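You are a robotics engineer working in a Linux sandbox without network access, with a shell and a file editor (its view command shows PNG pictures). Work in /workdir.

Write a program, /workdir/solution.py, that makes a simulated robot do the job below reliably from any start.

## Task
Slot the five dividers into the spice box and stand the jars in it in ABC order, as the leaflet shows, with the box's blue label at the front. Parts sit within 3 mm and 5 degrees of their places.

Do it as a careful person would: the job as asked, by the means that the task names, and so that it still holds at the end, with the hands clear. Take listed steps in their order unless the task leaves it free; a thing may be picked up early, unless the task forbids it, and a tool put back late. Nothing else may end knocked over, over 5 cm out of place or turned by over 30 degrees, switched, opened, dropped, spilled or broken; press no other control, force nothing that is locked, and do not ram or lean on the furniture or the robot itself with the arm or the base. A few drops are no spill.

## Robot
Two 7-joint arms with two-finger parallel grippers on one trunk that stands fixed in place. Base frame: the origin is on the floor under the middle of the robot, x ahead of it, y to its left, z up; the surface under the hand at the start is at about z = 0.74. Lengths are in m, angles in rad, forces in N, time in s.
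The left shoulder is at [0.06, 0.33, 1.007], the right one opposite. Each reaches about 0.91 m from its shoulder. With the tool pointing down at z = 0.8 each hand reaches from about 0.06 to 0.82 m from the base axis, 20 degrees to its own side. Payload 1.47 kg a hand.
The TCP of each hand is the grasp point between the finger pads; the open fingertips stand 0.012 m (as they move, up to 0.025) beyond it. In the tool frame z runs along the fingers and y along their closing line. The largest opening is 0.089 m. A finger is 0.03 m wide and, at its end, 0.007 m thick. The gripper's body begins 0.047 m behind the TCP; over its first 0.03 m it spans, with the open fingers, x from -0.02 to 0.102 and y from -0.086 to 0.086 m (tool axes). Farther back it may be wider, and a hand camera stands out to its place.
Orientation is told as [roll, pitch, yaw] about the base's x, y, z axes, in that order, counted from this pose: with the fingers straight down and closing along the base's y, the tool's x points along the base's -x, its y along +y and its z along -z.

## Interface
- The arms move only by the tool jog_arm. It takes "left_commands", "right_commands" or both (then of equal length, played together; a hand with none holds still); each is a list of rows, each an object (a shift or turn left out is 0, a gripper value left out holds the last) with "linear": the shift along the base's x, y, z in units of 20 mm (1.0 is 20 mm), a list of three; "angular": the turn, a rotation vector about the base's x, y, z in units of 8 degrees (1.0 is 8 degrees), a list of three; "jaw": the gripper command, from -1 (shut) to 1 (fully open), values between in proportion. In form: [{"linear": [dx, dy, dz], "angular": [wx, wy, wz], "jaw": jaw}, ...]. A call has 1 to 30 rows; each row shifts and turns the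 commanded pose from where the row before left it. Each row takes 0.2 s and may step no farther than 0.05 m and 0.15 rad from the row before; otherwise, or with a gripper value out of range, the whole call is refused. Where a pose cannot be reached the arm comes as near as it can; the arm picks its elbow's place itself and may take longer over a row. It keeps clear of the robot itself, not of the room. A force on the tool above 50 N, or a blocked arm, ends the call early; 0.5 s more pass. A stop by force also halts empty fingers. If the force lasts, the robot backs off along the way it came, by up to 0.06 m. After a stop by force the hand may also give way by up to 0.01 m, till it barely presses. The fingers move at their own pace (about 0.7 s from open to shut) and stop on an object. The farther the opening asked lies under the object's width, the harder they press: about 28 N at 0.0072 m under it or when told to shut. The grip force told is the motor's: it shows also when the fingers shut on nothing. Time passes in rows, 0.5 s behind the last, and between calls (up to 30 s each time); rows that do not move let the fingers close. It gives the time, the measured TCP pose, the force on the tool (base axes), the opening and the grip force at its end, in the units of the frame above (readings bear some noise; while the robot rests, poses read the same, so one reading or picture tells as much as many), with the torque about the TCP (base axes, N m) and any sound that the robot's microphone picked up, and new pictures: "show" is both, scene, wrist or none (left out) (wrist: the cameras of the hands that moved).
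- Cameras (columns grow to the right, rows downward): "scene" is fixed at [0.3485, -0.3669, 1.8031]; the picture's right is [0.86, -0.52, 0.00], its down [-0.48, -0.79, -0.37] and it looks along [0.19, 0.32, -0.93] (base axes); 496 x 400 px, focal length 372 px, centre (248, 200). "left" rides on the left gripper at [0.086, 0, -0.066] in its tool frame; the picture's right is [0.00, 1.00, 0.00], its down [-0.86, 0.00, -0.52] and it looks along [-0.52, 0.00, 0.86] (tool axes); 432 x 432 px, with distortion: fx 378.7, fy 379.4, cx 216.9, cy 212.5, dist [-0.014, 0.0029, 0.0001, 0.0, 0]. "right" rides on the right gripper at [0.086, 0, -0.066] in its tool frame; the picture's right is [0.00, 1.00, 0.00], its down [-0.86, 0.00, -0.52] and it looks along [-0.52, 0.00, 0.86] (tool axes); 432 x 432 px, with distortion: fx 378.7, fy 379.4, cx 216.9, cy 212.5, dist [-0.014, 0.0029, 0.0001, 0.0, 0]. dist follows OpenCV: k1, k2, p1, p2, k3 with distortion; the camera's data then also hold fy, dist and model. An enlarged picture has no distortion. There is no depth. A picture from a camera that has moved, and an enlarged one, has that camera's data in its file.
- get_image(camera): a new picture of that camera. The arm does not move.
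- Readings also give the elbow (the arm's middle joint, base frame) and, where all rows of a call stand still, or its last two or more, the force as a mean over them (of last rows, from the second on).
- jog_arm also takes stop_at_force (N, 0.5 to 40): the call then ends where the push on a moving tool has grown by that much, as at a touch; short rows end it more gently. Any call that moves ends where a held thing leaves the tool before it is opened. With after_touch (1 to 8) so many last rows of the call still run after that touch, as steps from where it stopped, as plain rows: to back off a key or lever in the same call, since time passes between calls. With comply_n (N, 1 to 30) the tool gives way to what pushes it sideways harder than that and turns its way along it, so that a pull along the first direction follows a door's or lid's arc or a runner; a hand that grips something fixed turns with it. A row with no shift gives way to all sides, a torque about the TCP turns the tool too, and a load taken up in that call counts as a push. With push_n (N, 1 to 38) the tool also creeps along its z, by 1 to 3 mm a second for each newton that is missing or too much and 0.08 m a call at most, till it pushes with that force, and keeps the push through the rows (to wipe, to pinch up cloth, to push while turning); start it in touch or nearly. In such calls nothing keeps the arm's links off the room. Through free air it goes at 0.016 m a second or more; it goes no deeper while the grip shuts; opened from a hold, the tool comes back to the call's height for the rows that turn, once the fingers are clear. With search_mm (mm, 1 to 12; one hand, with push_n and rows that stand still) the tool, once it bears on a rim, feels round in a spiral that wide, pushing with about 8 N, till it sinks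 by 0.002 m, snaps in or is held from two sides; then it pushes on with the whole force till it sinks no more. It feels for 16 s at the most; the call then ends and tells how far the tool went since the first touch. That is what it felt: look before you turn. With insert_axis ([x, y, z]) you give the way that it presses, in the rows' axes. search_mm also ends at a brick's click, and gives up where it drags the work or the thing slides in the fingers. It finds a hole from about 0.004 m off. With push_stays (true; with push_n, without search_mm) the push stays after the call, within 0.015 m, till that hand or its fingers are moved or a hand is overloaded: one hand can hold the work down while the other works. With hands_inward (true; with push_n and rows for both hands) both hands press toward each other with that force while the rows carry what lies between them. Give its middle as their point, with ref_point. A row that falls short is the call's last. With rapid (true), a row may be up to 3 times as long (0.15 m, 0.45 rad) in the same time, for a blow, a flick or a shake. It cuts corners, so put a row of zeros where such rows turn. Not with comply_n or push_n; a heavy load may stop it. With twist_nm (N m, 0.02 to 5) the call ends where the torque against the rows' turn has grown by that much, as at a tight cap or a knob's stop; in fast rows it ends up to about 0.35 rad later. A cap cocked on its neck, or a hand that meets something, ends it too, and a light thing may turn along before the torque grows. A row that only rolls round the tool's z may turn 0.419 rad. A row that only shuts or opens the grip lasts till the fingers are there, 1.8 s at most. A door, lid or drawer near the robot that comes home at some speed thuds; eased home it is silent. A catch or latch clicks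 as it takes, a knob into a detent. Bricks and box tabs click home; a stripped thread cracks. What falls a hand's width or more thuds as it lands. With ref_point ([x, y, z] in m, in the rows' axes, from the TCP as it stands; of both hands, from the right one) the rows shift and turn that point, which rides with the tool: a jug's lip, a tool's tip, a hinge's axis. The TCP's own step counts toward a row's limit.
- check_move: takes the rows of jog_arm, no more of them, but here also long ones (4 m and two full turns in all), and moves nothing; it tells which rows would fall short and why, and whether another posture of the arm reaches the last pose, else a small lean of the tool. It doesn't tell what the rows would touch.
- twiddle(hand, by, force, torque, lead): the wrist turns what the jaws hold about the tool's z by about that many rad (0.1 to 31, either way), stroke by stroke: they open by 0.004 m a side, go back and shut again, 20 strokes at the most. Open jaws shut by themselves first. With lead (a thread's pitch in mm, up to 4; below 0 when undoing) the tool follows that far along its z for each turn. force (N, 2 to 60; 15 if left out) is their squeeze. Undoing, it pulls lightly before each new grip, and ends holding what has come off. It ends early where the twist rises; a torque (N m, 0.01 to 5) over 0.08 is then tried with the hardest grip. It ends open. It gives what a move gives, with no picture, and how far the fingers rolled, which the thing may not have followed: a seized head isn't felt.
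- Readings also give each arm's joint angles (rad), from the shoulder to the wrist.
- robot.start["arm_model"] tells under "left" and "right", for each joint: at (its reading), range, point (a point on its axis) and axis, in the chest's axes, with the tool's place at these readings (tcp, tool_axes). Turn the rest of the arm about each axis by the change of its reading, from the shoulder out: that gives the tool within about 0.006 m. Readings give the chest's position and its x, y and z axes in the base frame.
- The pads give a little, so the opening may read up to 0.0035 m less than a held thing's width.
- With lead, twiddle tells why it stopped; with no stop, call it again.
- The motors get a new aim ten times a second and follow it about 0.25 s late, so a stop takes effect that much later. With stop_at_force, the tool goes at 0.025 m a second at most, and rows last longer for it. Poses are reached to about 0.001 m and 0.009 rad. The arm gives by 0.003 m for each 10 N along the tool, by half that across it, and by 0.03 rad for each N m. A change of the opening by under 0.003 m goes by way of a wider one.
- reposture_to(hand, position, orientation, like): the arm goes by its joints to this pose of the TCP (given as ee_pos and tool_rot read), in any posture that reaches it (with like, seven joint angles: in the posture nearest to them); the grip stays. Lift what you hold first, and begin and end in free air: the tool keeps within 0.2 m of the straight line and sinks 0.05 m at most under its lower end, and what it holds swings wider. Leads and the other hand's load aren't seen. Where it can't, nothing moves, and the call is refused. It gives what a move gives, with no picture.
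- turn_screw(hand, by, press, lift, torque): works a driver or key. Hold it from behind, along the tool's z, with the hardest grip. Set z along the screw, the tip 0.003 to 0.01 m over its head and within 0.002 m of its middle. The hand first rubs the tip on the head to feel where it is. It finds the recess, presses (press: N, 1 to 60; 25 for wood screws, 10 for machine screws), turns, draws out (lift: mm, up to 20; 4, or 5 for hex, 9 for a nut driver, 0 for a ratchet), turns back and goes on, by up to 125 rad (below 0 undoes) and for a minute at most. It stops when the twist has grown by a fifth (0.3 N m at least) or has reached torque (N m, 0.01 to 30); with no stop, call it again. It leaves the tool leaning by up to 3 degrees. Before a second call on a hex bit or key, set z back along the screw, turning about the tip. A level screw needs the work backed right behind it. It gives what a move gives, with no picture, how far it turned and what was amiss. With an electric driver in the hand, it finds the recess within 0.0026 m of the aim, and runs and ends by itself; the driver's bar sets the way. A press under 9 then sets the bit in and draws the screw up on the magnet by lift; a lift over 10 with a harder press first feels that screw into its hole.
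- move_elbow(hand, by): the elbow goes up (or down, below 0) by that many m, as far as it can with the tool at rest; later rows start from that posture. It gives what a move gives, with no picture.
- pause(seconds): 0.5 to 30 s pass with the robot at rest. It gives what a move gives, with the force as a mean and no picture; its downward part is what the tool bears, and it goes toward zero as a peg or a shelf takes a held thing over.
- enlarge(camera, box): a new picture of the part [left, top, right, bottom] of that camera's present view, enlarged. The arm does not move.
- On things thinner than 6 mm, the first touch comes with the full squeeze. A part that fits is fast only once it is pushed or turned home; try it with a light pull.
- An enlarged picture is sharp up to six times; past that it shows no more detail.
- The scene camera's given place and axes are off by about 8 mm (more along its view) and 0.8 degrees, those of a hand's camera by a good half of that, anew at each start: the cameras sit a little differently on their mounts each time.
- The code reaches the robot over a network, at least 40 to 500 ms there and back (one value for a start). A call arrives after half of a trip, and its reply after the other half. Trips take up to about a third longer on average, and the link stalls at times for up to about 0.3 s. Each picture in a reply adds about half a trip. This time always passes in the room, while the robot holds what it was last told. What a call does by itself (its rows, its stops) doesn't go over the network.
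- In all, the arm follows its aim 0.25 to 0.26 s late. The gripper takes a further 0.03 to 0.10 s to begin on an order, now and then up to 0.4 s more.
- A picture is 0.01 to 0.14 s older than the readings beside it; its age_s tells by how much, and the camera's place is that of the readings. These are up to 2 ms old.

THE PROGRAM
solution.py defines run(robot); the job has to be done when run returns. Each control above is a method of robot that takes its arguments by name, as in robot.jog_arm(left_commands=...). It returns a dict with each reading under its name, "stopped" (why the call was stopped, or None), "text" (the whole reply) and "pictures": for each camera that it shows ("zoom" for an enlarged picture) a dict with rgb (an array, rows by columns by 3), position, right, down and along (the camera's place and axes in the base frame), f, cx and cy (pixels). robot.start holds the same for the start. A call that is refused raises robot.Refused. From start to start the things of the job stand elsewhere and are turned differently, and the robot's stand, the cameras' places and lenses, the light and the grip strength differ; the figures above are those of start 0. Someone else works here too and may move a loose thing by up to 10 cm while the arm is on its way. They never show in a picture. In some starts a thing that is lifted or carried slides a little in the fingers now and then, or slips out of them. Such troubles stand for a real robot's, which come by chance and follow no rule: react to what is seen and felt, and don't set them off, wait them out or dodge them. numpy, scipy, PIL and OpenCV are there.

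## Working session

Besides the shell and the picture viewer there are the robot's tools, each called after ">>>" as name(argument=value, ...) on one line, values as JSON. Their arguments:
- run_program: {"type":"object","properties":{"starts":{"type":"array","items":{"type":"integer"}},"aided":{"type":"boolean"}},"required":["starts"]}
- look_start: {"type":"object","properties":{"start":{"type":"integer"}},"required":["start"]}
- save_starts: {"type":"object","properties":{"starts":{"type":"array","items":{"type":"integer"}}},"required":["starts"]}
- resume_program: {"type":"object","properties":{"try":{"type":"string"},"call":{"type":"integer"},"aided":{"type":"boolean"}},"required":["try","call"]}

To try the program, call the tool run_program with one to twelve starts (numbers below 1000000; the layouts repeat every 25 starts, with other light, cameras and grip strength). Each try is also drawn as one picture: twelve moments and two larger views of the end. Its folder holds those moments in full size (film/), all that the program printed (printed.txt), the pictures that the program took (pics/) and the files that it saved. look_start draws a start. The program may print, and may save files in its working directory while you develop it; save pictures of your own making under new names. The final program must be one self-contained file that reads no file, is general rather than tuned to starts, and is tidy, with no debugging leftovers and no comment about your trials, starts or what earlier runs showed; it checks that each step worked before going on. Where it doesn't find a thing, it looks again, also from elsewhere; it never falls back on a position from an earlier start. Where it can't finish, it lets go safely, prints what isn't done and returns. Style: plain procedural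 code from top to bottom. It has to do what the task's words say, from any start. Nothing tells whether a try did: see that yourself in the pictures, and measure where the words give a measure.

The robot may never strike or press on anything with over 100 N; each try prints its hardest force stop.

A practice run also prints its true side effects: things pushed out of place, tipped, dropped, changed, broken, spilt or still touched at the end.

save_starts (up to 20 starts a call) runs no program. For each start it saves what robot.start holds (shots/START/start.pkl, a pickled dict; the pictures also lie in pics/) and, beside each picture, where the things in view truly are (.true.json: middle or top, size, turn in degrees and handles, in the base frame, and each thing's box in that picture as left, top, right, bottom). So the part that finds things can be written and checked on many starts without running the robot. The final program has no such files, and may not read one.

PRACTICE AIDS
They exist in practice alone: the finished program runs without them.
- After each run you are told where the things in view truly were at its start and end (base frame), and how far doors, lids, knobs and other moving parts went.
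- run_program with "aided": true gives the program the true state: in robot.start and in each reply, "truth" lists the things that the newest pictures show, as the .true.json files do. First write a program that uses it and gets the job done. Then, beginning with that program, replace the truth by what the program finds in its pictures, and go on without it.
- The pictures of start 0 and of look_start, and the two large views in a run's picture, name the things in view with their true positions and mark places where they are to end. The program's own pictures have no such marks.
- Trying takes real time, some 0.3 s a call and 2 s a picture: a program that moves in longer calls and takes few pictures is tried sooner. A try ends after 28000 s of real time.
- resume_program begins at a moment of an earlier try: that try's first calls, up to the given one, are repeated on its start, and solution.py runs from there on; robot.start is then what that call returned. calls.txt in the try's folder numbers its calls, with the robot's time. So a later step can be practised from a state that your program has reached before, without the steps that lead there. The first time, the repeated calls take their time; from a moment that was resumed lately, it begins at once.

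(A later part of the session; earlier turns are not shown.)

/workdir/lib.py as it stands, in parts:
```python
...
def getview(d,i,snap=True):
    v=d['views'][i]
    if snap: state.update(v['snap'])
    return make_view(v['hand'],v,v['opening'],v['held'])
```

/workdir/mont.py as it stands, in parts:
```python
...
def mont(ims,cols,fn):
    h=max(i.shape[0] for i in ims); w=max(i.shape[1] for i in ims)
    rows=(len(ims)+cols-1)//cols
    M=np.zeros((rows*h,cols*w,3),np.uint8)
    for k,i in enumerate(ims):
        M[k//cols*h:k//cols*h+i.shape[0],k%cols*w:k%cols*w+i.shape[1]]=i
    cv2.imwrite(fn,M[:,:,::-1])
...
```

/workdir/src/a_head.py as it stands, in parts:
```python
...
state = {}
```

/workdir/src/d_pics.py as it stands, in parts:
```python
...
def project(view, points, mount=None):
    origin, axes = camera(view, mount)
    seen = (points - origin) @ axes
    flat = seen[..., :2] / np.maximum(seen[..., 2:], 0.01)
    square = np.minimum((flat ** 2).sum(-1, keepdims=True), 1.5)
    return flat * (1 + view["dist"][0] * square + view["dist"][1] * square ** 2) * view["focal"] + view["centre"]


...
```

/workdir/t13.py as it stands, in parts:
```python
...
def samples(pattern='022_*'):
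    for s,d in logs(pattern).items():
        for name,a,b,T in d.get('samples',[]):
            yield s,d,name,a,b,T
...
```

```bash
cd /workdir && cat src/j_box.py src/k_div.py src/z_run.py src/dbg.py build.py mkexp.py x2.py t13.py lib.py
```

```text
# ---------------------------------------------------------------- bringing the box to the front

def box_is_handy(box, limit):
    """Whether the left hand reaches all cells, and the right hand all grooves, with the box at this pose."""
    corners = place(box, [(x * 1.5 * PITCH, y * PITCH, 0.92) for x in (-1, 1) for y in (-1, 1)])
    return all(reaches(hand, point, tool_axes(bearing(hand, point)), limit) for hand in SHOULDER for point in corners)


def box_way(start, goal, turning):
    """Poses for sliding the box, which turns within that part of the way (from, to)."""
    turn, poses = wrap(goal[2] - start[2]), []
    marks = [(0.0, 0.0), (turning[0], 0.0), (turning[1], 1.0), (1.0, 1.0)]
    ends = [np.r_[start[:2] + slid * (goal[:2] - start[:2]), start[2] + turned * turn] for slid, turned in marks]
    for a, b in zip(ends, ends[1:]):
        steps = math.ceil(max(np.linalg.norm(b[:2] - a[:2]) / 0.012, abs(b[2] - a[2]) / 0.07))
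        poses += [a + (b - a) * (k + 1) / steps for k in range(steps)]
    return [np.array(start)] + poses


def swept(way):
    return [prism(pose, BOX_HALF, 1.0) for pose in way]


def jars_in_way(way):
    middles = np.array([at_height(pose, 0) for pose in state["jars"].values()])
    distance = gaps(middles, swept(way)) - JAR_RADIUS
    return [name for name, gap in zip(state["jars"], distance) if gap.min() < min(0.012, gap[0] - 0.002)]


def way_is_open(way):
    """Whether the box keeps on the table and off the leaflet and the dividers' rack."""
    rim = np.concatenate([place(pose, box_outline()[0][::5] * [1.06, 1.06, 0]) for pose in way[2:]])
    stubs = [(x, y, 0) for x in np.linspace(-0.088, 0.088, 9) for y in (-0.092, 0.092)]
    stubs += [(x * (0.118 if abs(k) == 1 else 0.09), k * RACK_PITCH, 0) for x in (-1, 1) for k in range(-2, 3)]
    distance = gaps(place(state["rack"], stubs), swept(way)).min(0)
    return on_map(state["surface"], rim).all() and distance.min() > min(0.012, distance[0] - 0.002) and distance[-1] > 0.025


def plan_wall_grasp(way):
    """The hand and the grasp on a wall that can follow the box along this way, or None."""
    prisms = [jar_prism(pose) for name, pose in state["jars"].items() if name not in jars_in_way(way)] + [FAR_AWAY]
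    best = (FULL_STRETCH, None)
    for hand in SHOULDER:
        for side, flip in itertools.product(np.arange(4) * math.pi / 2, (-1, 1)):
            wall = toward(side) * np.r_[BOX_HALF - BOX_WALL / 2, 0]
            grasp = at_height(wall, BOX_RIM + 0.003), tool_axes(side + flip * math.pi / 2)
            tools = [on_thing(pose, grasp) for pose in way] + [on_thing(way[k], grasp, 0.1) for k in (0, -1)]
            strain = max(np.linalg.norm(wrist_span(hand, *tool)) for tool in tools)
            if strain < best[0] and all(reaches(hand, *tool, FULL_STRETCH) for tool in tools):
                if all(room(tool, DIVIDER_OPENING, prisms) > 0.005 for tool in tools[:len(way):3] + tools[-3:]):
                    best = (strain, (hand, grasp))
    return best[1]


def plan_slide():
    """The way for the box to a handy place that has the fewest jars in it, with the hand and the grasp."""
    start, options = state["box"], []
    for x, y in itertools.product(np.arange(0.41, 0.6, 0.015), np.arange(-0.14, 0.14, 0.015)):
        goal = np.array([x, y, BOX_FRONT_YAW])
        if box_is_handy(goal, EASY_STRETCH):
            for turning in ((0, 1), (0, 0), (0.5, 0.5), (0.5, 1), (1, 1)):
                way = box_way(start, goal, turning)
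                options.append((len(jars_in_way(way)) + 3 * np.linalg.norm(goal[:2] - start[:2]) + 0.002 * len(way), way))
    for _, way in sorted(options, key=lambda option: option[0]):
        hold = plan_wall_grasp(way) if way_is_open(way) else None
        if hold is not None:
            return way, *hold
    raise RuntimeError("there is no room to bring the box to the front")


def slide_box(way, hand, grasp):
    """Take the box by a wall and slide it along the way."""
    use(hand)
    tool = on_thing(way[0], grasp)
    over_wall = not travel(hand, shifted(tool, 0.07 * UP), opening=DIVIDER_OPENING)
    if over_wall and still_there(look(hand), state["box"], box_outline()) and not move(hand, [tool], 0.05, stop_at_force=5.0):
        set_opening(hand, 0.0)
        if holds(hand, BOX_WALL):
            if not move(hand, [on_thing(pose, grasp, 0.0015) for pose in way] + [on_thing(way[-1], grasp)], rest=1):
                state["box"] = way[-1]
    withdraw(hand, DIVIDER_OPENING)
    measure_box(hand)


def bring_box_to_front():
    """Slide the box to where the hands reach into it, with its label toward the robot."""
    for _ in range(14):
        if box_is_handy(state["box"], EASY_STRETCH + 0.008) and abs(wrap(state["box"][2] - BOX_FRONT_YAW)) < 0.07:
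            return
        way, hand, grasp = plan_slide()
        in_way = jars_in_way(way)
        note('slide', way[0].round(3), way[-1].round(3), len(way), hand, grasp[0].round(3), in_way)  #dbg
        if in_way:
            set_aside(in_way[0], swept(way))
        else:
            slide_box(way, hand, grasp)
    raise RuntimeError("the box could not be brought to the front")


# ---------------------------------------------------------------- handling dividers

def plan_divider(key, groove):
    """The hand, the grasp and the groove's pose, either way round, for a divider in the rack; None if there's none."""
    prisms, options = obstacles(key), []
    for hand, pitch, heading, flip in itertools.product(SHOULDER, (0.0, 0.25, 0.45, -0.25), (0, math.pi), (0, math.pi)):
        axes = tool_axes(heading, pitch * toward(heading)[:2])
        grasp = (RACKED_TOP - 0.008) * UP - 0.012 * axes[:, 2], axes
        goal = combine(groove, (0, 0, flip))
        tools = [on_thing(state["racked"][key], grasp), on_thing(goal, grasp, SEAT_RISE)]
        tools += [on_thing(pose, grasp, DIVIDER_LIFT) for pose in (state["racked"][key], goal)]
        if all(reaches(hand, *tool, FULL_STRETCH) for tool in tools):
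            if min(room(tool, DIVIDER_OPENING, prisms) for tool in tools[:2]) > 0.002:
                strain = max(max(np.linalg.norm(wrist_span(hand, *tool)) for tool in tools) - 0.61, 0.0)
                twist = sum(abs(wrist_angle(hand, *tool)) for tool in tools[:2])
                options.append((abs(pitch) + 6 * strain + 0.01 * twist + 0.1 * (hand == "left"), hand, grasp, goal))
    return min(options, key=lambda option: option[0])[1:] if options else None


def measure_divider(key):
    """Look at a divider in the rack from above and note its pose; gives whether it stands there."""
    guess = state["racked"][key]
    facing = wrap(2 * (guess[2] - bearing("right", guess))) / 2
    for wrist in (facing, 0.0):
        views = look_at("right", at_height(guess, RACKED_TOP), 0.27, wrist)
        pose = fit_outline(views, guess, divider_outline(RACK_ORDER[key])) if views else None
        if pose is not None:
            note('divider', key, pose.round(4), (1000 * (pose - guess)).round(1))  #dbg
            state["racked"][key] = pose
            return True
    return False


def take_divider(hand, key, grasp):
    """Grip a divider in the rack and lift it out; gives the grasp as made, or None if it isn't in the hand."""
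    pose = state["racked"][key]
    tool = on_thing(pose, grasp)
    use(hand)
    if travel(hand, shifted(tool, 0.07 * UP), opening=DIVIDER_OPENING):
        return None
    if not still_there(look(hand), pose, divider_outline(RACK_ORDER[key])):
        note('MOVED divider')  #dbg
        return None
    if not (move(hand, [tool], 0.05, stop_at_force=5.0) or settle(hand, tool, 0.001, 3)):
        set_opening(hand, 0.0)
        note('gripped', reading(hand, 'gripper_width'), reading(hand, 'wrist_force'), reading(hand, 'ft_torque'))  #dbg
        if holds(hand, DIVIDER_THICK):
            point, axes = grasp_as_made(hand, pose)
            pitch = turn_between(grasp[1], axes)[1]
            look(hand)  #dbg
            move(hand, [shifted(tool, DIVIDER_LIFT * UP)], 0.06, rest=1)
            if holds(hand, DIVIDER_THICK):
                return point, rotation([0.0, pitch, 0.0]) @ grasp[1]
    note('LOST divider', reading(hand, 'gripper_width'), tool_pose(hand)[0] - tool[0])  #dbg
    withdraw(hand, DIVIDER_OPENING)
    return None


def wiggle(hand, yaw, along, across, push):
    """Bear down lightly with the held divider while it goes to and fro along itself and a little across."""
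    phase = np.linspace(0, 2 * math.pi, 31)
    path = np.c_[along * np.arcsin(np.sin(phase)) / (math.pi / 2), across, np.zeros(31)]
    rows = [row(step) for step in np.diff(place((0, 0, yaw), path), axis=0)]
    stopped = jog(hand, rows, push_n=push, insert_axis=[0.0, 0.0, -1.0])
    state["aim"][hand] = tool_pose(hand)
    return stopped


def lower_divider(hand, grasp, goal):
    """Lower the held divider onto the box, feel for its grooves and work it down; gives whether it went in."""
    tool = on_thing(goal, grasp, SEAT_RISE)
    above = shifted(tool, (DIVIDER_HEIGHT + 0.01) * UP)
    if move(hand, [above], 0.06, rest=1) or settle(hand, above, 0.001, 3):
        return False
    move(hand, [shifted(tool, (DIVIDER_HEIGHT - 0.006) * UP)], 0.015, stop_at_force=0.6)
    aside, weave = np.r_[0, np.ones(29), 0], np.sin(np.linspace(0, 6 * math.pi, 31))
    sweeps = [0.0, 0.001, -0.001, 0.0, 0.002, -0.002]
    for _ in range(12):
        height = tool_pose(hand)[0][2] - tool[0][2]
        note('lowered', (1000 * (local(goal, tool_pose(hand)[0]) - grasp[0] - SEAT_RISE * UP)).round(1), np.degrees(turn_between(tool[1], tool_pose(hand)[1])).round(2), reading(hand, 'wrist_force'), reading(hand, 'ft_torque'))  #dbg
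        if height < 0.003 or not holds(hand, DIVIDER_THICK):
            break
        if height < DIVIDER_HEIGHT - 0.005:
            wiggle(hand, goal[2], 0.001, 0.001 * weave, 3.0)
        elif sweeps:
            wiggle(hand, goal[2], 0.003 if len(sweeps) > 3 else 0.0045, sweeps.pop(0) * aside, 1.0)
    return height < 0.012 and holds(hand, DIVIDER_THICK)


def rack_divider(hand, key, grasp):
    """Put the held divider back where it stood in the rack."""
    tool = on_thing(state["racked"][key], grasp)
    above = shifted(tool, DIVIDER_LIFT * UP)
    if not (travel(hand, above, above[0][2], 0.15) or move(hand, [shifted(tool, 0.045 * UP)], 0.05, rest=1)):
        settle(hand, shifted(tool, 0.045 * UP), 0.0005, 5)
        move(hand, [shifted(tool, -0.003 * UP)], 0.02, stop_at_force=3.0)
    note('racked', (1000 * (tool_pose(hand)[0] - tool[0])).round(1))  #dbg


def press_divider(hand, kind, goal):
    """Press a divider home near both its ends with the shut fingers; gives whether its top lies at its height."""
    heights = []
    heading = goal[2] + math.pi * (abs(wrap(goal[2] - heading_and_lean(tool_pose(hand)[1])[0])) > math.pi / 2)
    for end in (1, -1):
        top = place(goal, (end * (DIVIDER_LENGTH[kind] / 2 - 0.027), 0.0, BOX_RIM + fingertip(0.0)))
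        travel(hand, (top + 0.018 * UP, tool_axes(heading)), 0.845, opening=0.0)
        move(hand, [(top - 0.005 * UP, tool_axes(heading))], 0.02, stop_at_force=8.0)
        heights.append(tool_pose(hand)[0][2] - top[2])
    note('pressed', (1000 * np.array(heights)).round(1))  #dbg
    return max(np.abs(heights)) < 0.0025


def fit_divider(kind, spot):
    """Take a divider of this kind from the rack and slot it into its grooves."""
    for _ in range(5):
        measure_box("right")
        key = min((k for k in state["racked"] if RACK_ORDER[k] == kind),
                  key=lambda k: np.linalg.norm(state["racked"][k][:2] - SHOULDER["right"][:2]))
        if not measure_divider(key):
            raise RuntimeError(f"a {kind} divider was not found")
        plan = plan_divider(key, combine(state["box"], spot))
        if plan is None:
            raise RuntimeError(f"a {kind} divider is out of reach")
        hand, grasp, goal = plan
        made = take_divider(hand, key, grasp)
        if made is None:
            continue
        above = on_thing(goal, made, DIVIDER_LIFT)
        travel(hand, above, above[0][2], 0.15)
        look(hand)  #dbg
        if not lower_divider(hand, made, goal):
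            note('NOT IN', reading(hand, 'gripper_width'), tool_pose(hand)[0])  #dbg
            if holds(hand, DIVIDER_THICK):
                rack_divider(hand, key, made)
            withdraw(hand, DIVIDER_OPENING)
            continue
        withdraw(hand, DIVIDER_OPENING)
        del state["racked"][key]
        state["fitted"].append((kind, spot))
        press_divider(hand, kind, goal)
        return
    raise RuntimeError(f"a {kind} divider could not be fitted")


# ---------------------------------------------------------------- the job

def run(robot):
    state.clear()
    state.update(robot=robot, reply=robot.start, prints=lid_prints(), jars={}, racked={}, fitted=[])
    state["aim"] = {hand: tool_pose(hand) for hand in SHOULDER}
    state["mount"] = {hand: np.zeros(7) for hand in SHOULDER}
    state["table shade"] = {}
    state["heights"] = np.full(table_grid(0).shape[:2], TABLE)
    try:
        survey()
        bring_box_to_front()
        for kind, spot in GROOVES:
            fit_divider(kind, spot)
        measure_box("left")
        for name in JARS:
            stand_jar(name)
        measure_box("left")
    except (RuntimeError, robot.Refused) as why:
        print("Not done:", why)
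        note("Not done:", why)  #dbg
    for hand in SHOULDER:
        park(hand)
import pickle
import time as _time
LOG = {'views': [], 'calls': []}
def note(*a):
    line = f"[{state['reply']['time_s']:.0f} c{len(LOG['calls'])} v{len(LOG['views'])}] " + ' '.join(str(x) for x in a)
    open('notes.txt', 'a').write(line + '\n')
def keep(hand, p, held):
    p = dict(p); p.update(hand=hand, held=held, opening=reading(hand, 'gripper_width'), tool=tool_pose(hand), q=reading(hand, 'joint angles'), time=state['reply']['time_s'], tag=sys._getframe(2).f_code.co_name + '<' + sys._getframe(3).f_code.co_name, snap=snapshot())
    LOG['views'].append(p)
def snapshot():
    import copy
    return copy.deepcopy({k: v for k, v in state.items() if k not in ('robot', 'reply', 'prints', 'heights', 'surface')})
class Proxy:
    def __init__(s, r): s.r = r; s.Refused = r.Refused; s.start = r.start
    def __getattr__(s, n):
        def f(**k):
            out = getattr(s.r, n)(**k)
            LOG['calls'].append((n, k, {a: b for a, b in out.items() if a != 'pictures'}))
            if out.get('stopped') and 'as much as was asked' not in out['stopped']: note('  STOP', n, out['stopped'][:110])
            return out
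        return f
import sys
_run = run
def run(robot):
    np.set_printoptions(suppress=True, linewidth=200)
    t0 = _time.time()
    try:
        _run(Proxy(robot))
    finally:
        LOG['state'] = {k: v for k, v in state.items() if k not in ('robot', 'reply', 'prints')}
        pickle.dump(LOG, open('log.pkl', 'wb'))
        note('real time', round(_time.time() - t0))
import glob,sys
src=''.join(open(f).read() for f in sorted(glob.glob('/workdir/src/[a-z]_*.py')))
if 'final' in sys.argv:
    src=''.join(l for l in src.splitlines(True) if not l.rstrip().endswith('#dbg')).rstrip()+'\n'
else:
    src+=''.join(open(f).read() for f in sys.argv[1:])+open('/workdir/src/dbg.py').read()
compile(src,'solution.py','exec'); open('/workdir/solution.py','w').write(src); print(len(src.splitlines()),'lines')
"""python mkexp.py RUN VIEW body.py : solution.py = debug build + state of that view's snapshot + body's exp()"""
import sys,pickle,base64,subprocess,zlib
d=pickle.load(open(f'/workdir/runs/{sys.argv[1]}/log.pkl','rb'))
snap=dict(d['views'][int(sys.argv[2])]['snap']); snap.pop('dbg',None)
for k in ('heights','surface'): snap[k]=d['state'][k]
blob=base64.b64encode(zlib.compress(pickle.dumps(snap))).decode()
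open('/tmp/exp_tail.py','w').write(f'''
import pickle,base64,zlib
def restore(robot):
    state.clear(); state.update(pickle.loads(zlib.decompress(base64.b64decode("{blob}"))))
    state.update(robot=robot,reply=robot.start,prints=lid_prints())
    if "left_ee_pos" not in robot.start: state["reply"]=robot.pause(seconds=0.5)
    state["aim"]={{h:tool_pose(h) for h in SHOULDER}}
'''+open(sys.argv[3]).read()+'''
def run(robot):
    restore(robot); exp()
''')
subprocess.run(['python','build.py','/tmp/exp_tail.py'],cwd='/workdir')

RNG=np.random.default_rng(0)
SAMPLES=[]
def drop_test(name):
    for _ in range(4):
        plan=plan_into_cell(name)
        if plan is None:
            set_aside(name); continue
        hand,grasp,goal=plan
        made=take_jar(hand,name,grasp)
        if made is None:
            find_jar(name); continue
        a=state['aim'][hand]; b=carried(on_jar(goal,made),made)
        poses=route(hand,[b],0.15)
        k=int(len(poses)*RNG.uniform(0.35,0.95))
        rows=[row(q[0]-p[0],turn_between(p[1],q[1])) for p,q in zip(poses,poses[1:])][:k+2]
        rows[max(len(rows)-3,0)]['jaw']=2*0.047/FULL_OPENING-1
        jog(hand,rows); state['aim'][hand]=tool_pose(hand)
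        at=tool_pose(hand)[0]
        withdraw(hand,JAR_OPENING)
        del state['jars'][name]
        first=len(LOG['views'])
        views=look_at('left',(at[0],at[1],0.78),0.42)
        T=[t for t in TRUTH[0] if t['name'].startswith(name)]
        if name in note_jars(views) and (not T or T[0]['tilt']<8):
            note('DROP upright',name,at.round(3),T and T[0]['centre']); return True
        c=np.array(T[0]['centre'])+np.r_[RNG.normal(0,0.01,2),0] if T else at_height(at,0.78)
        for w,sl in ((1.3,0.3),(-1.3,0.3),(0,0)):
            look_at('left',c,0.3,w,-sl*toward(bearing('left',c)+w)[:2])
            T=[t for t in TRUTH[0] if t['name'].startswith(name)] or T
        note('DROP fallen',name,at.round(3),T and (T[0]['centre'],T[0]['tilt'],T[0]['yaw']))
        LOG.setdefault('samples',[]).append((name,first,len(LOG['views']),T))
        state['jars'].pop(name,None)
        return False
TRUTH=[[]]
def look(hand,held=None):
    r=state["robot"].get_image(camera=hand); picture=r["pictures"][hand]; TRUTH[0]=r.get('truth',[])
    if isinstance(TRUTH[0],dict): TRUTH[0]=TRUTH[0].get('things',[])
    view = make_view(hand, picture, reading(hand, "gripper_width"), held)
    keep(hand, picture, held)
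    return view
_stand=stand_jar
def stand_jar(name):
    global RNG
    if name=='anise': RNG=np.random.default_rng(int(abs(state['rack'][0])*1e5))
    try:
        if name in state['jars'] and (RNG.random()<0.3 or drop_test(name)): _stand(name)
    except RuntimeError as e: note('ERR',e)
from lib import *
from mont import mont
def samples(pattern='022_*'):
    for s,d in logs(pattern).items():
        for name,a,b,T in d.get('samples',[]):
            yield s,d,name,a,b,T
if __name__=='__main__':
    ims=[]
    for s,d,name,a,b,T in samples():
        if not T or T[0]['centre'][2]<0: continue
        state.update(d['state']); v=getview(d,b-1); p=project(v,np.array([T[0]['centre']]))[0]
        im=cv2.getRectSubPix(v['rgb'].astype(np.uint8),(170,170),(float(p[0]),float(p[1]))).copy()
        cv2.putText(im,f"{s} {name} {T[0]['tilt']}",(2,12),0,0.45,(255,255,0),1); ims.append(im)
    mont(ims,8,'v/a.png')
import glob,sys
_src=''.join(open(f).read() for f in sorted(glob.glob('/workdir/src/[a-z]_*.py')))
exec(compile(_src,'src','exec'))
import pickle
def logs(pattern):
    return {int(f.split('_start')[1].split('/')[0]):pickle.load(open(f,'rb')) for f in sorted(glob.glob(f'/workdir/runs/{pattern}/log.pkl'))}
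note=lambda *a:print(*a)
def load(run):
    d=pickle.load(open(f'/workdir/runs/{run}/log.pkl','rb')); state.update(d['state']); state['prints']=lid_prints(); return d
def getview(d,i,snap=True):
    v=d['views'][i]
    if snap: state.update(v['snap'])
    return make_view(v['hand'],v,v['opening'],v['held'])
```

```bash
cd /workdir && cat > t14.py <<'E'
from t13 import *
ims=[];k=0
for s,d,name,a,b,T in samples():
    print(k,s,name,a,b,T and {x:T[0][x] for x in T[0] if x in('centre','tilt','yaw','size','up','axis')}); 
    k+=1
print(T[0])
E
python t14.py; ls runs | tail -30; cat mont.py
```

```text
0 200 basil 50 54 {'centre': [0.617, -0.164, 0.762], 'size': [0.043, 0.043, 0.078], 'yaw': 32.0, 'tilt': 90}
1 200 chilli 55 59 {'centre': [0.577, -0.12, 0.779], 'size': [0.043, 0.043, 0.078], 'yaw': 145.0, 'tilt': 180}
2 200 dill 60 64 {'centre': [0.581, -0.003, 0.762], 'size': [0.043, 0.043, 0.078], 'yaw': 109.0, 'tilt': 90}
3 200 fennel 65 69 {'centre': [0.463, 0.057, 0.762], 'size': [0.043, 0.043, 0.078], 'yaw': -87.0, 'tilt': 90}
4 200 turmeric 103 107 []
5 201 basil 59 63 {'centre': [0.59, -0.015, 0.762], 'size': [0.043, 0.043, 0.078], 'yaw': -161.0, 'tilt': 90}
6 201 chilli 64 68 {'centre': [0.499, 0.091, 0.762], 'size': [0.043, 0.043, 0.078], 'yaw': 179.0, 'tilt': 90}
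7 201 dill 69 73 {'centre': [0.695, 0.014, 0.762], 'size': [0.043, 0.043, 0.078], 'yaw': -74.0, 'tilt': 90}
8 201 fennel 77 78 {'centre': [8.134, -9.202, -60.014], 'size': [0.043, 0.043, 0.078], 'yaw': -73.0, 'tilt': 111}
9 201 ginger 79 83 {'centre': [0.446, -0.036, 0.813], 'size': [0.043, 0.043, 0.078], 'yaw': -63.0, 'tilt': 90}
10 201 mace 84 88 {'centre': [0.606, 0.163, 0.762], 'size': [0.043, 0.043, 0.078], 'yaw': -83.0, 'tilt': 90}
11 201 pepper 97 101 {'centre': [0.461, 0.092, 0.762], 'size': [0.043, 0.043, 0.078], 'yaw': -120.0, 'tilt': 90}
12 201 salt 102 106 {'centre': [0.506, 0.162, 0.762], 'size': [0.043, 0.043, 0.078], 'yaw': -55.0, 'tilt': 90}
13 201 turmeric 123 127 []
14 209 chilli 58 62 {'centre': [0.486, 0.084, 0.762], 'size': [0.043, 0.043, 0.078], 'yaw': -135.0, 'tilt': 90}
15 209 dill 63 67 {'centre': [0.59, -0.146, 0.762], 'size': [0.043, 0.043, 0.078], 'yaw': -90.0, 'tilt': 90}
16 209 fennel 71 75 {'centre': [0.402, 0.057, 0.762], 'size': [0.043, 0.043, 0.078], 'yaw': 96.0, 'tilt': 90}
17 209 mace 81 85 {'centre': [0.44, -0.001, 0.806], 'size': [0.043, 0.043, 0.078], 'yaw': -172.0, 'tilt': 126}
18 209 nutmeg 86 90 {'centre': [0.4, -0.057, 0.809], 'size': [0.043, 0.043, 0.078], 'yaw': -69.0, 'tilt': 121}
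19 209 salt 106 110 {'centre': [0.457, -0.041, 0.828], 'size': [0.043, 0.043, 0.078], 'yaw': -104.0, 'tilt': 60}
20 210 basil 55 59 {'centre': [0.647, 0.021, 0.762], 'size': [0.043, 0.043, 0.078], 'yaw': -174.0, 'tilt': 90}
21 210 fennel 74 78 {'centre': [0.481, 0.106, 0.761], 'size': [0.043, 0.043, 0.078], 'yaw': -69.0, 'tilt': 90}
22 210 pepper 104 108 {'centre': [0.38, 0.113, 0.761], 'size': [0.043, 0.043, 0.078], 'yaw': 49.0, 'tilt': 90}
23 210 salt 109 113 {'centre': [0.496, 0.165, 0.779], 'size': [0.043, 0.043, 0.078], 'yaw': 162.0, 'tilt': 123}
24 211 chilli 60 64 {'centre': [0.609, 0.199, 0.762], 'size': [0.043, 0.043, 0.078], 'yaw': 159.0, 'tilt': 90}
25 211 fennel 71 75 {'centre': [0.571, 0.164, 0.762], 'size': [0.043, 0.043, 0.078], 'yaw': 2.0, 'tilt': 90}
26 211 mace 79 83 {'centre': [0.526, 0.026, 0.869], 'size': [0.043, 0.043, 0.078], 'yaw': -159.0, 'tilt': 0}
27 211 nutmeg 88 92 {'centre': [0.534, -0.02, 0.828], 'size': [0.043, 0.043, 0.078], 'yaw': -95.0, 'tilt': 19}
28 211 salt 133 137 {'centre': [0.463, 0.083, 0.806], 'size': [0.043, 0.043, 0.078], 'yaw': -112.0, 'tilt': 53}
29 211 thyme 138 142 []
30 211 turmeric 143 147 []
31 218 basil 49 53 {'centre': [0.552, -0.022, 0.806], 'size': [0.043, 0.043, 0.078], 'yaw': -29.0, 'tilt': 52}
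32 218 mace 97 101 {'centre': [0.485, 0.142, 0.762], 'size': [0.043, 0.043, 0.078], 'yaw': -92.0, 'tilt': 90}
33 218 nutmeg 102 106 {'centre': [0.487, -0.08, 0.807], 'size': [0.043, 0.043, 0.078], 'yaw': -42.0, 'tilt': 54}
34 218 pepper 110 114 {'centre': [0.433, 0.055, 0.806], 'size': [0.043, 0.043, 0.078], 'yaw': -86.0, 'tilt': 55}
35 218 salt 115 119 {'centre': [0.552, 0.019, 0.826], 'size': [0.043, 0.043, 0.078], 'yaw': -93.0, 'tilt': 67}
36 218 thyme 120 124 []
37 218 turmeric 125 129 []
014_start12
014_start17
014_start4
015_start1
016_start0
016_start1
016_start17
016_start2
017_start100
017_start101
017_start102
017_start103
017_start104
017_start105
017_start106
017_start107
017_start108
017_start112
017_start117
017_start118
018_start118
019_start118
020_start118
021_start112
022_start200
022_start201
022_start209
022_start210
022_start211
022_start218
import pickle,sys,numpy as np,cv2
def mont(ims,cols,fn):
    h=max(i.shape[0] for i in ims); w=max(i.shape[1] for i in ims)
    rows=(len(ims)+cols-1)//cols
    M=np.zeros((rows*h,cols*w,3),np.uint8)
    for k,i in enumerate(ims):
        M[k//cols*h:k//cols*h+i.shape[0],k%cols*w:k%cols*w+i.shape[1]]=i
    cv2.imwrite(fn,M[:,:,::-1])
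if __name__=='__main__':
  for g in range(3):
    ims=[]
    for s in list(range(27))[g*9:g*9+9]:
        S=pickle.load(open(f'shots/{s}/start.pkl','rb'))
        im=S['pictures']['scene']['rgb'].copy()
        cv2.putText(im,str(s),(5,20),0,0.7,(255,255,0),2)
        ims.append(im)
    mont(ims,3,f'v/scenes{g}.png')Traceback (most recent call last):
  File "/workdir/t14.py", line 6, in <module>
    print(T[0])
          ~^^^
IndexError: list index out of range
```

```bash
cd /workdir && cat > t14.py <<'E'
from t13 import *
S=list(samples())
ims=[]
for k in (0,2,5,10,17,24,28,22):
    s,d,name,a,b,T=S[k]
    state.update(d['state'])
    for i in (b-3,b-1):
        v=getview(d,i); p=project(v,np.array([T[0]['centre']]))[0]
        im=cv2.getRectSubPix(v['rgb'].astype(np.uint8),(150,150),(float(p[0]),float(p[1]))).copy()
        im=cv2.resize(im,None,fx=2.4,fy=2.4,interpolation=cv2.INTER_CUBIC)
        cv2.putText(im,f"{k} {s} {name} {T[0]['tilt']} {T[0]['yaw']}",(2,12),0,0.45,(255,255,0),1); ims.append(im)
mont(ims,4,'v/a.png')
print(S[0][5])
E
python t14.py
```

```text
[{'name': 'basil jar', 'centre': [0.617, -0.164, 0.762], 'size': [0.043, 0.043, 0.078], 'yaw': 32.0, 'tilt': 90, 'foot_top_z': [0.738, 0.785]}]
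```

View /workdir/v/a.png

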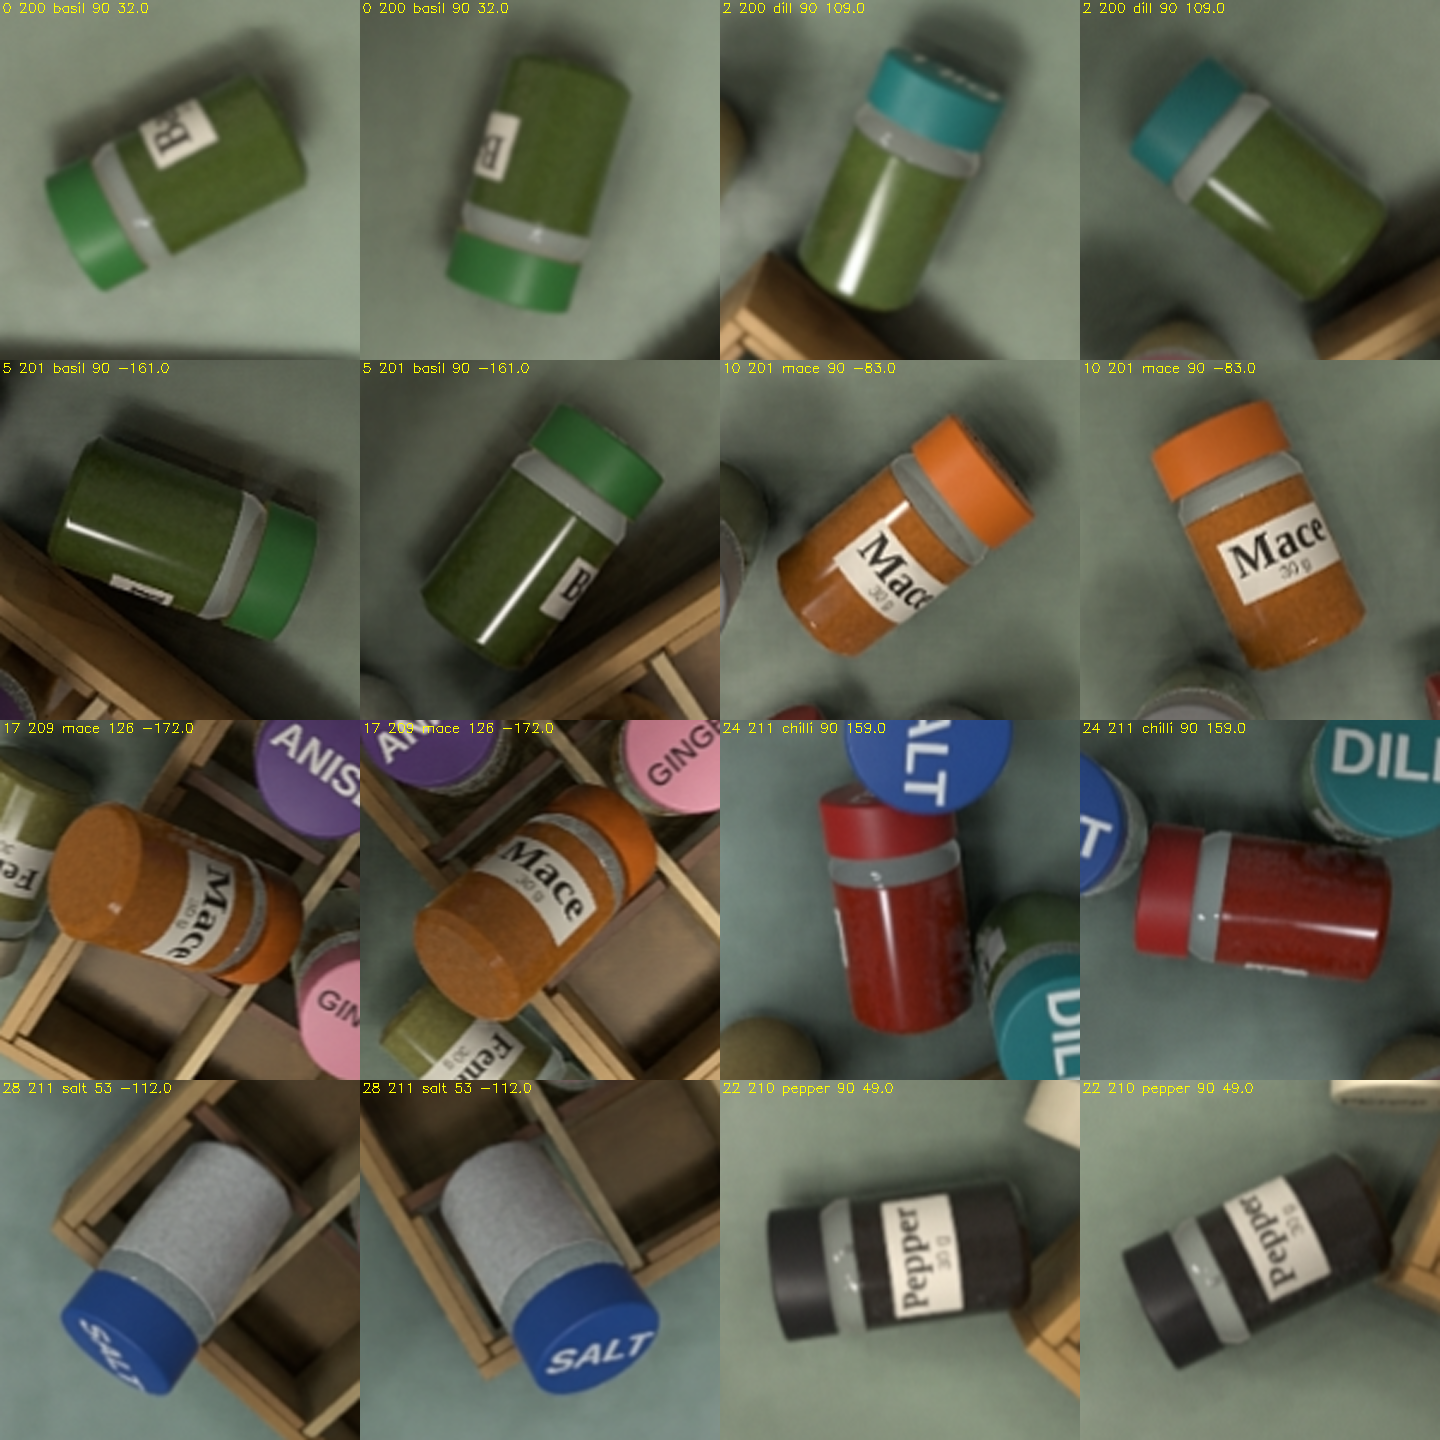

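```bash
cd /workdir && python build.py
```

```text
1414 lines
```

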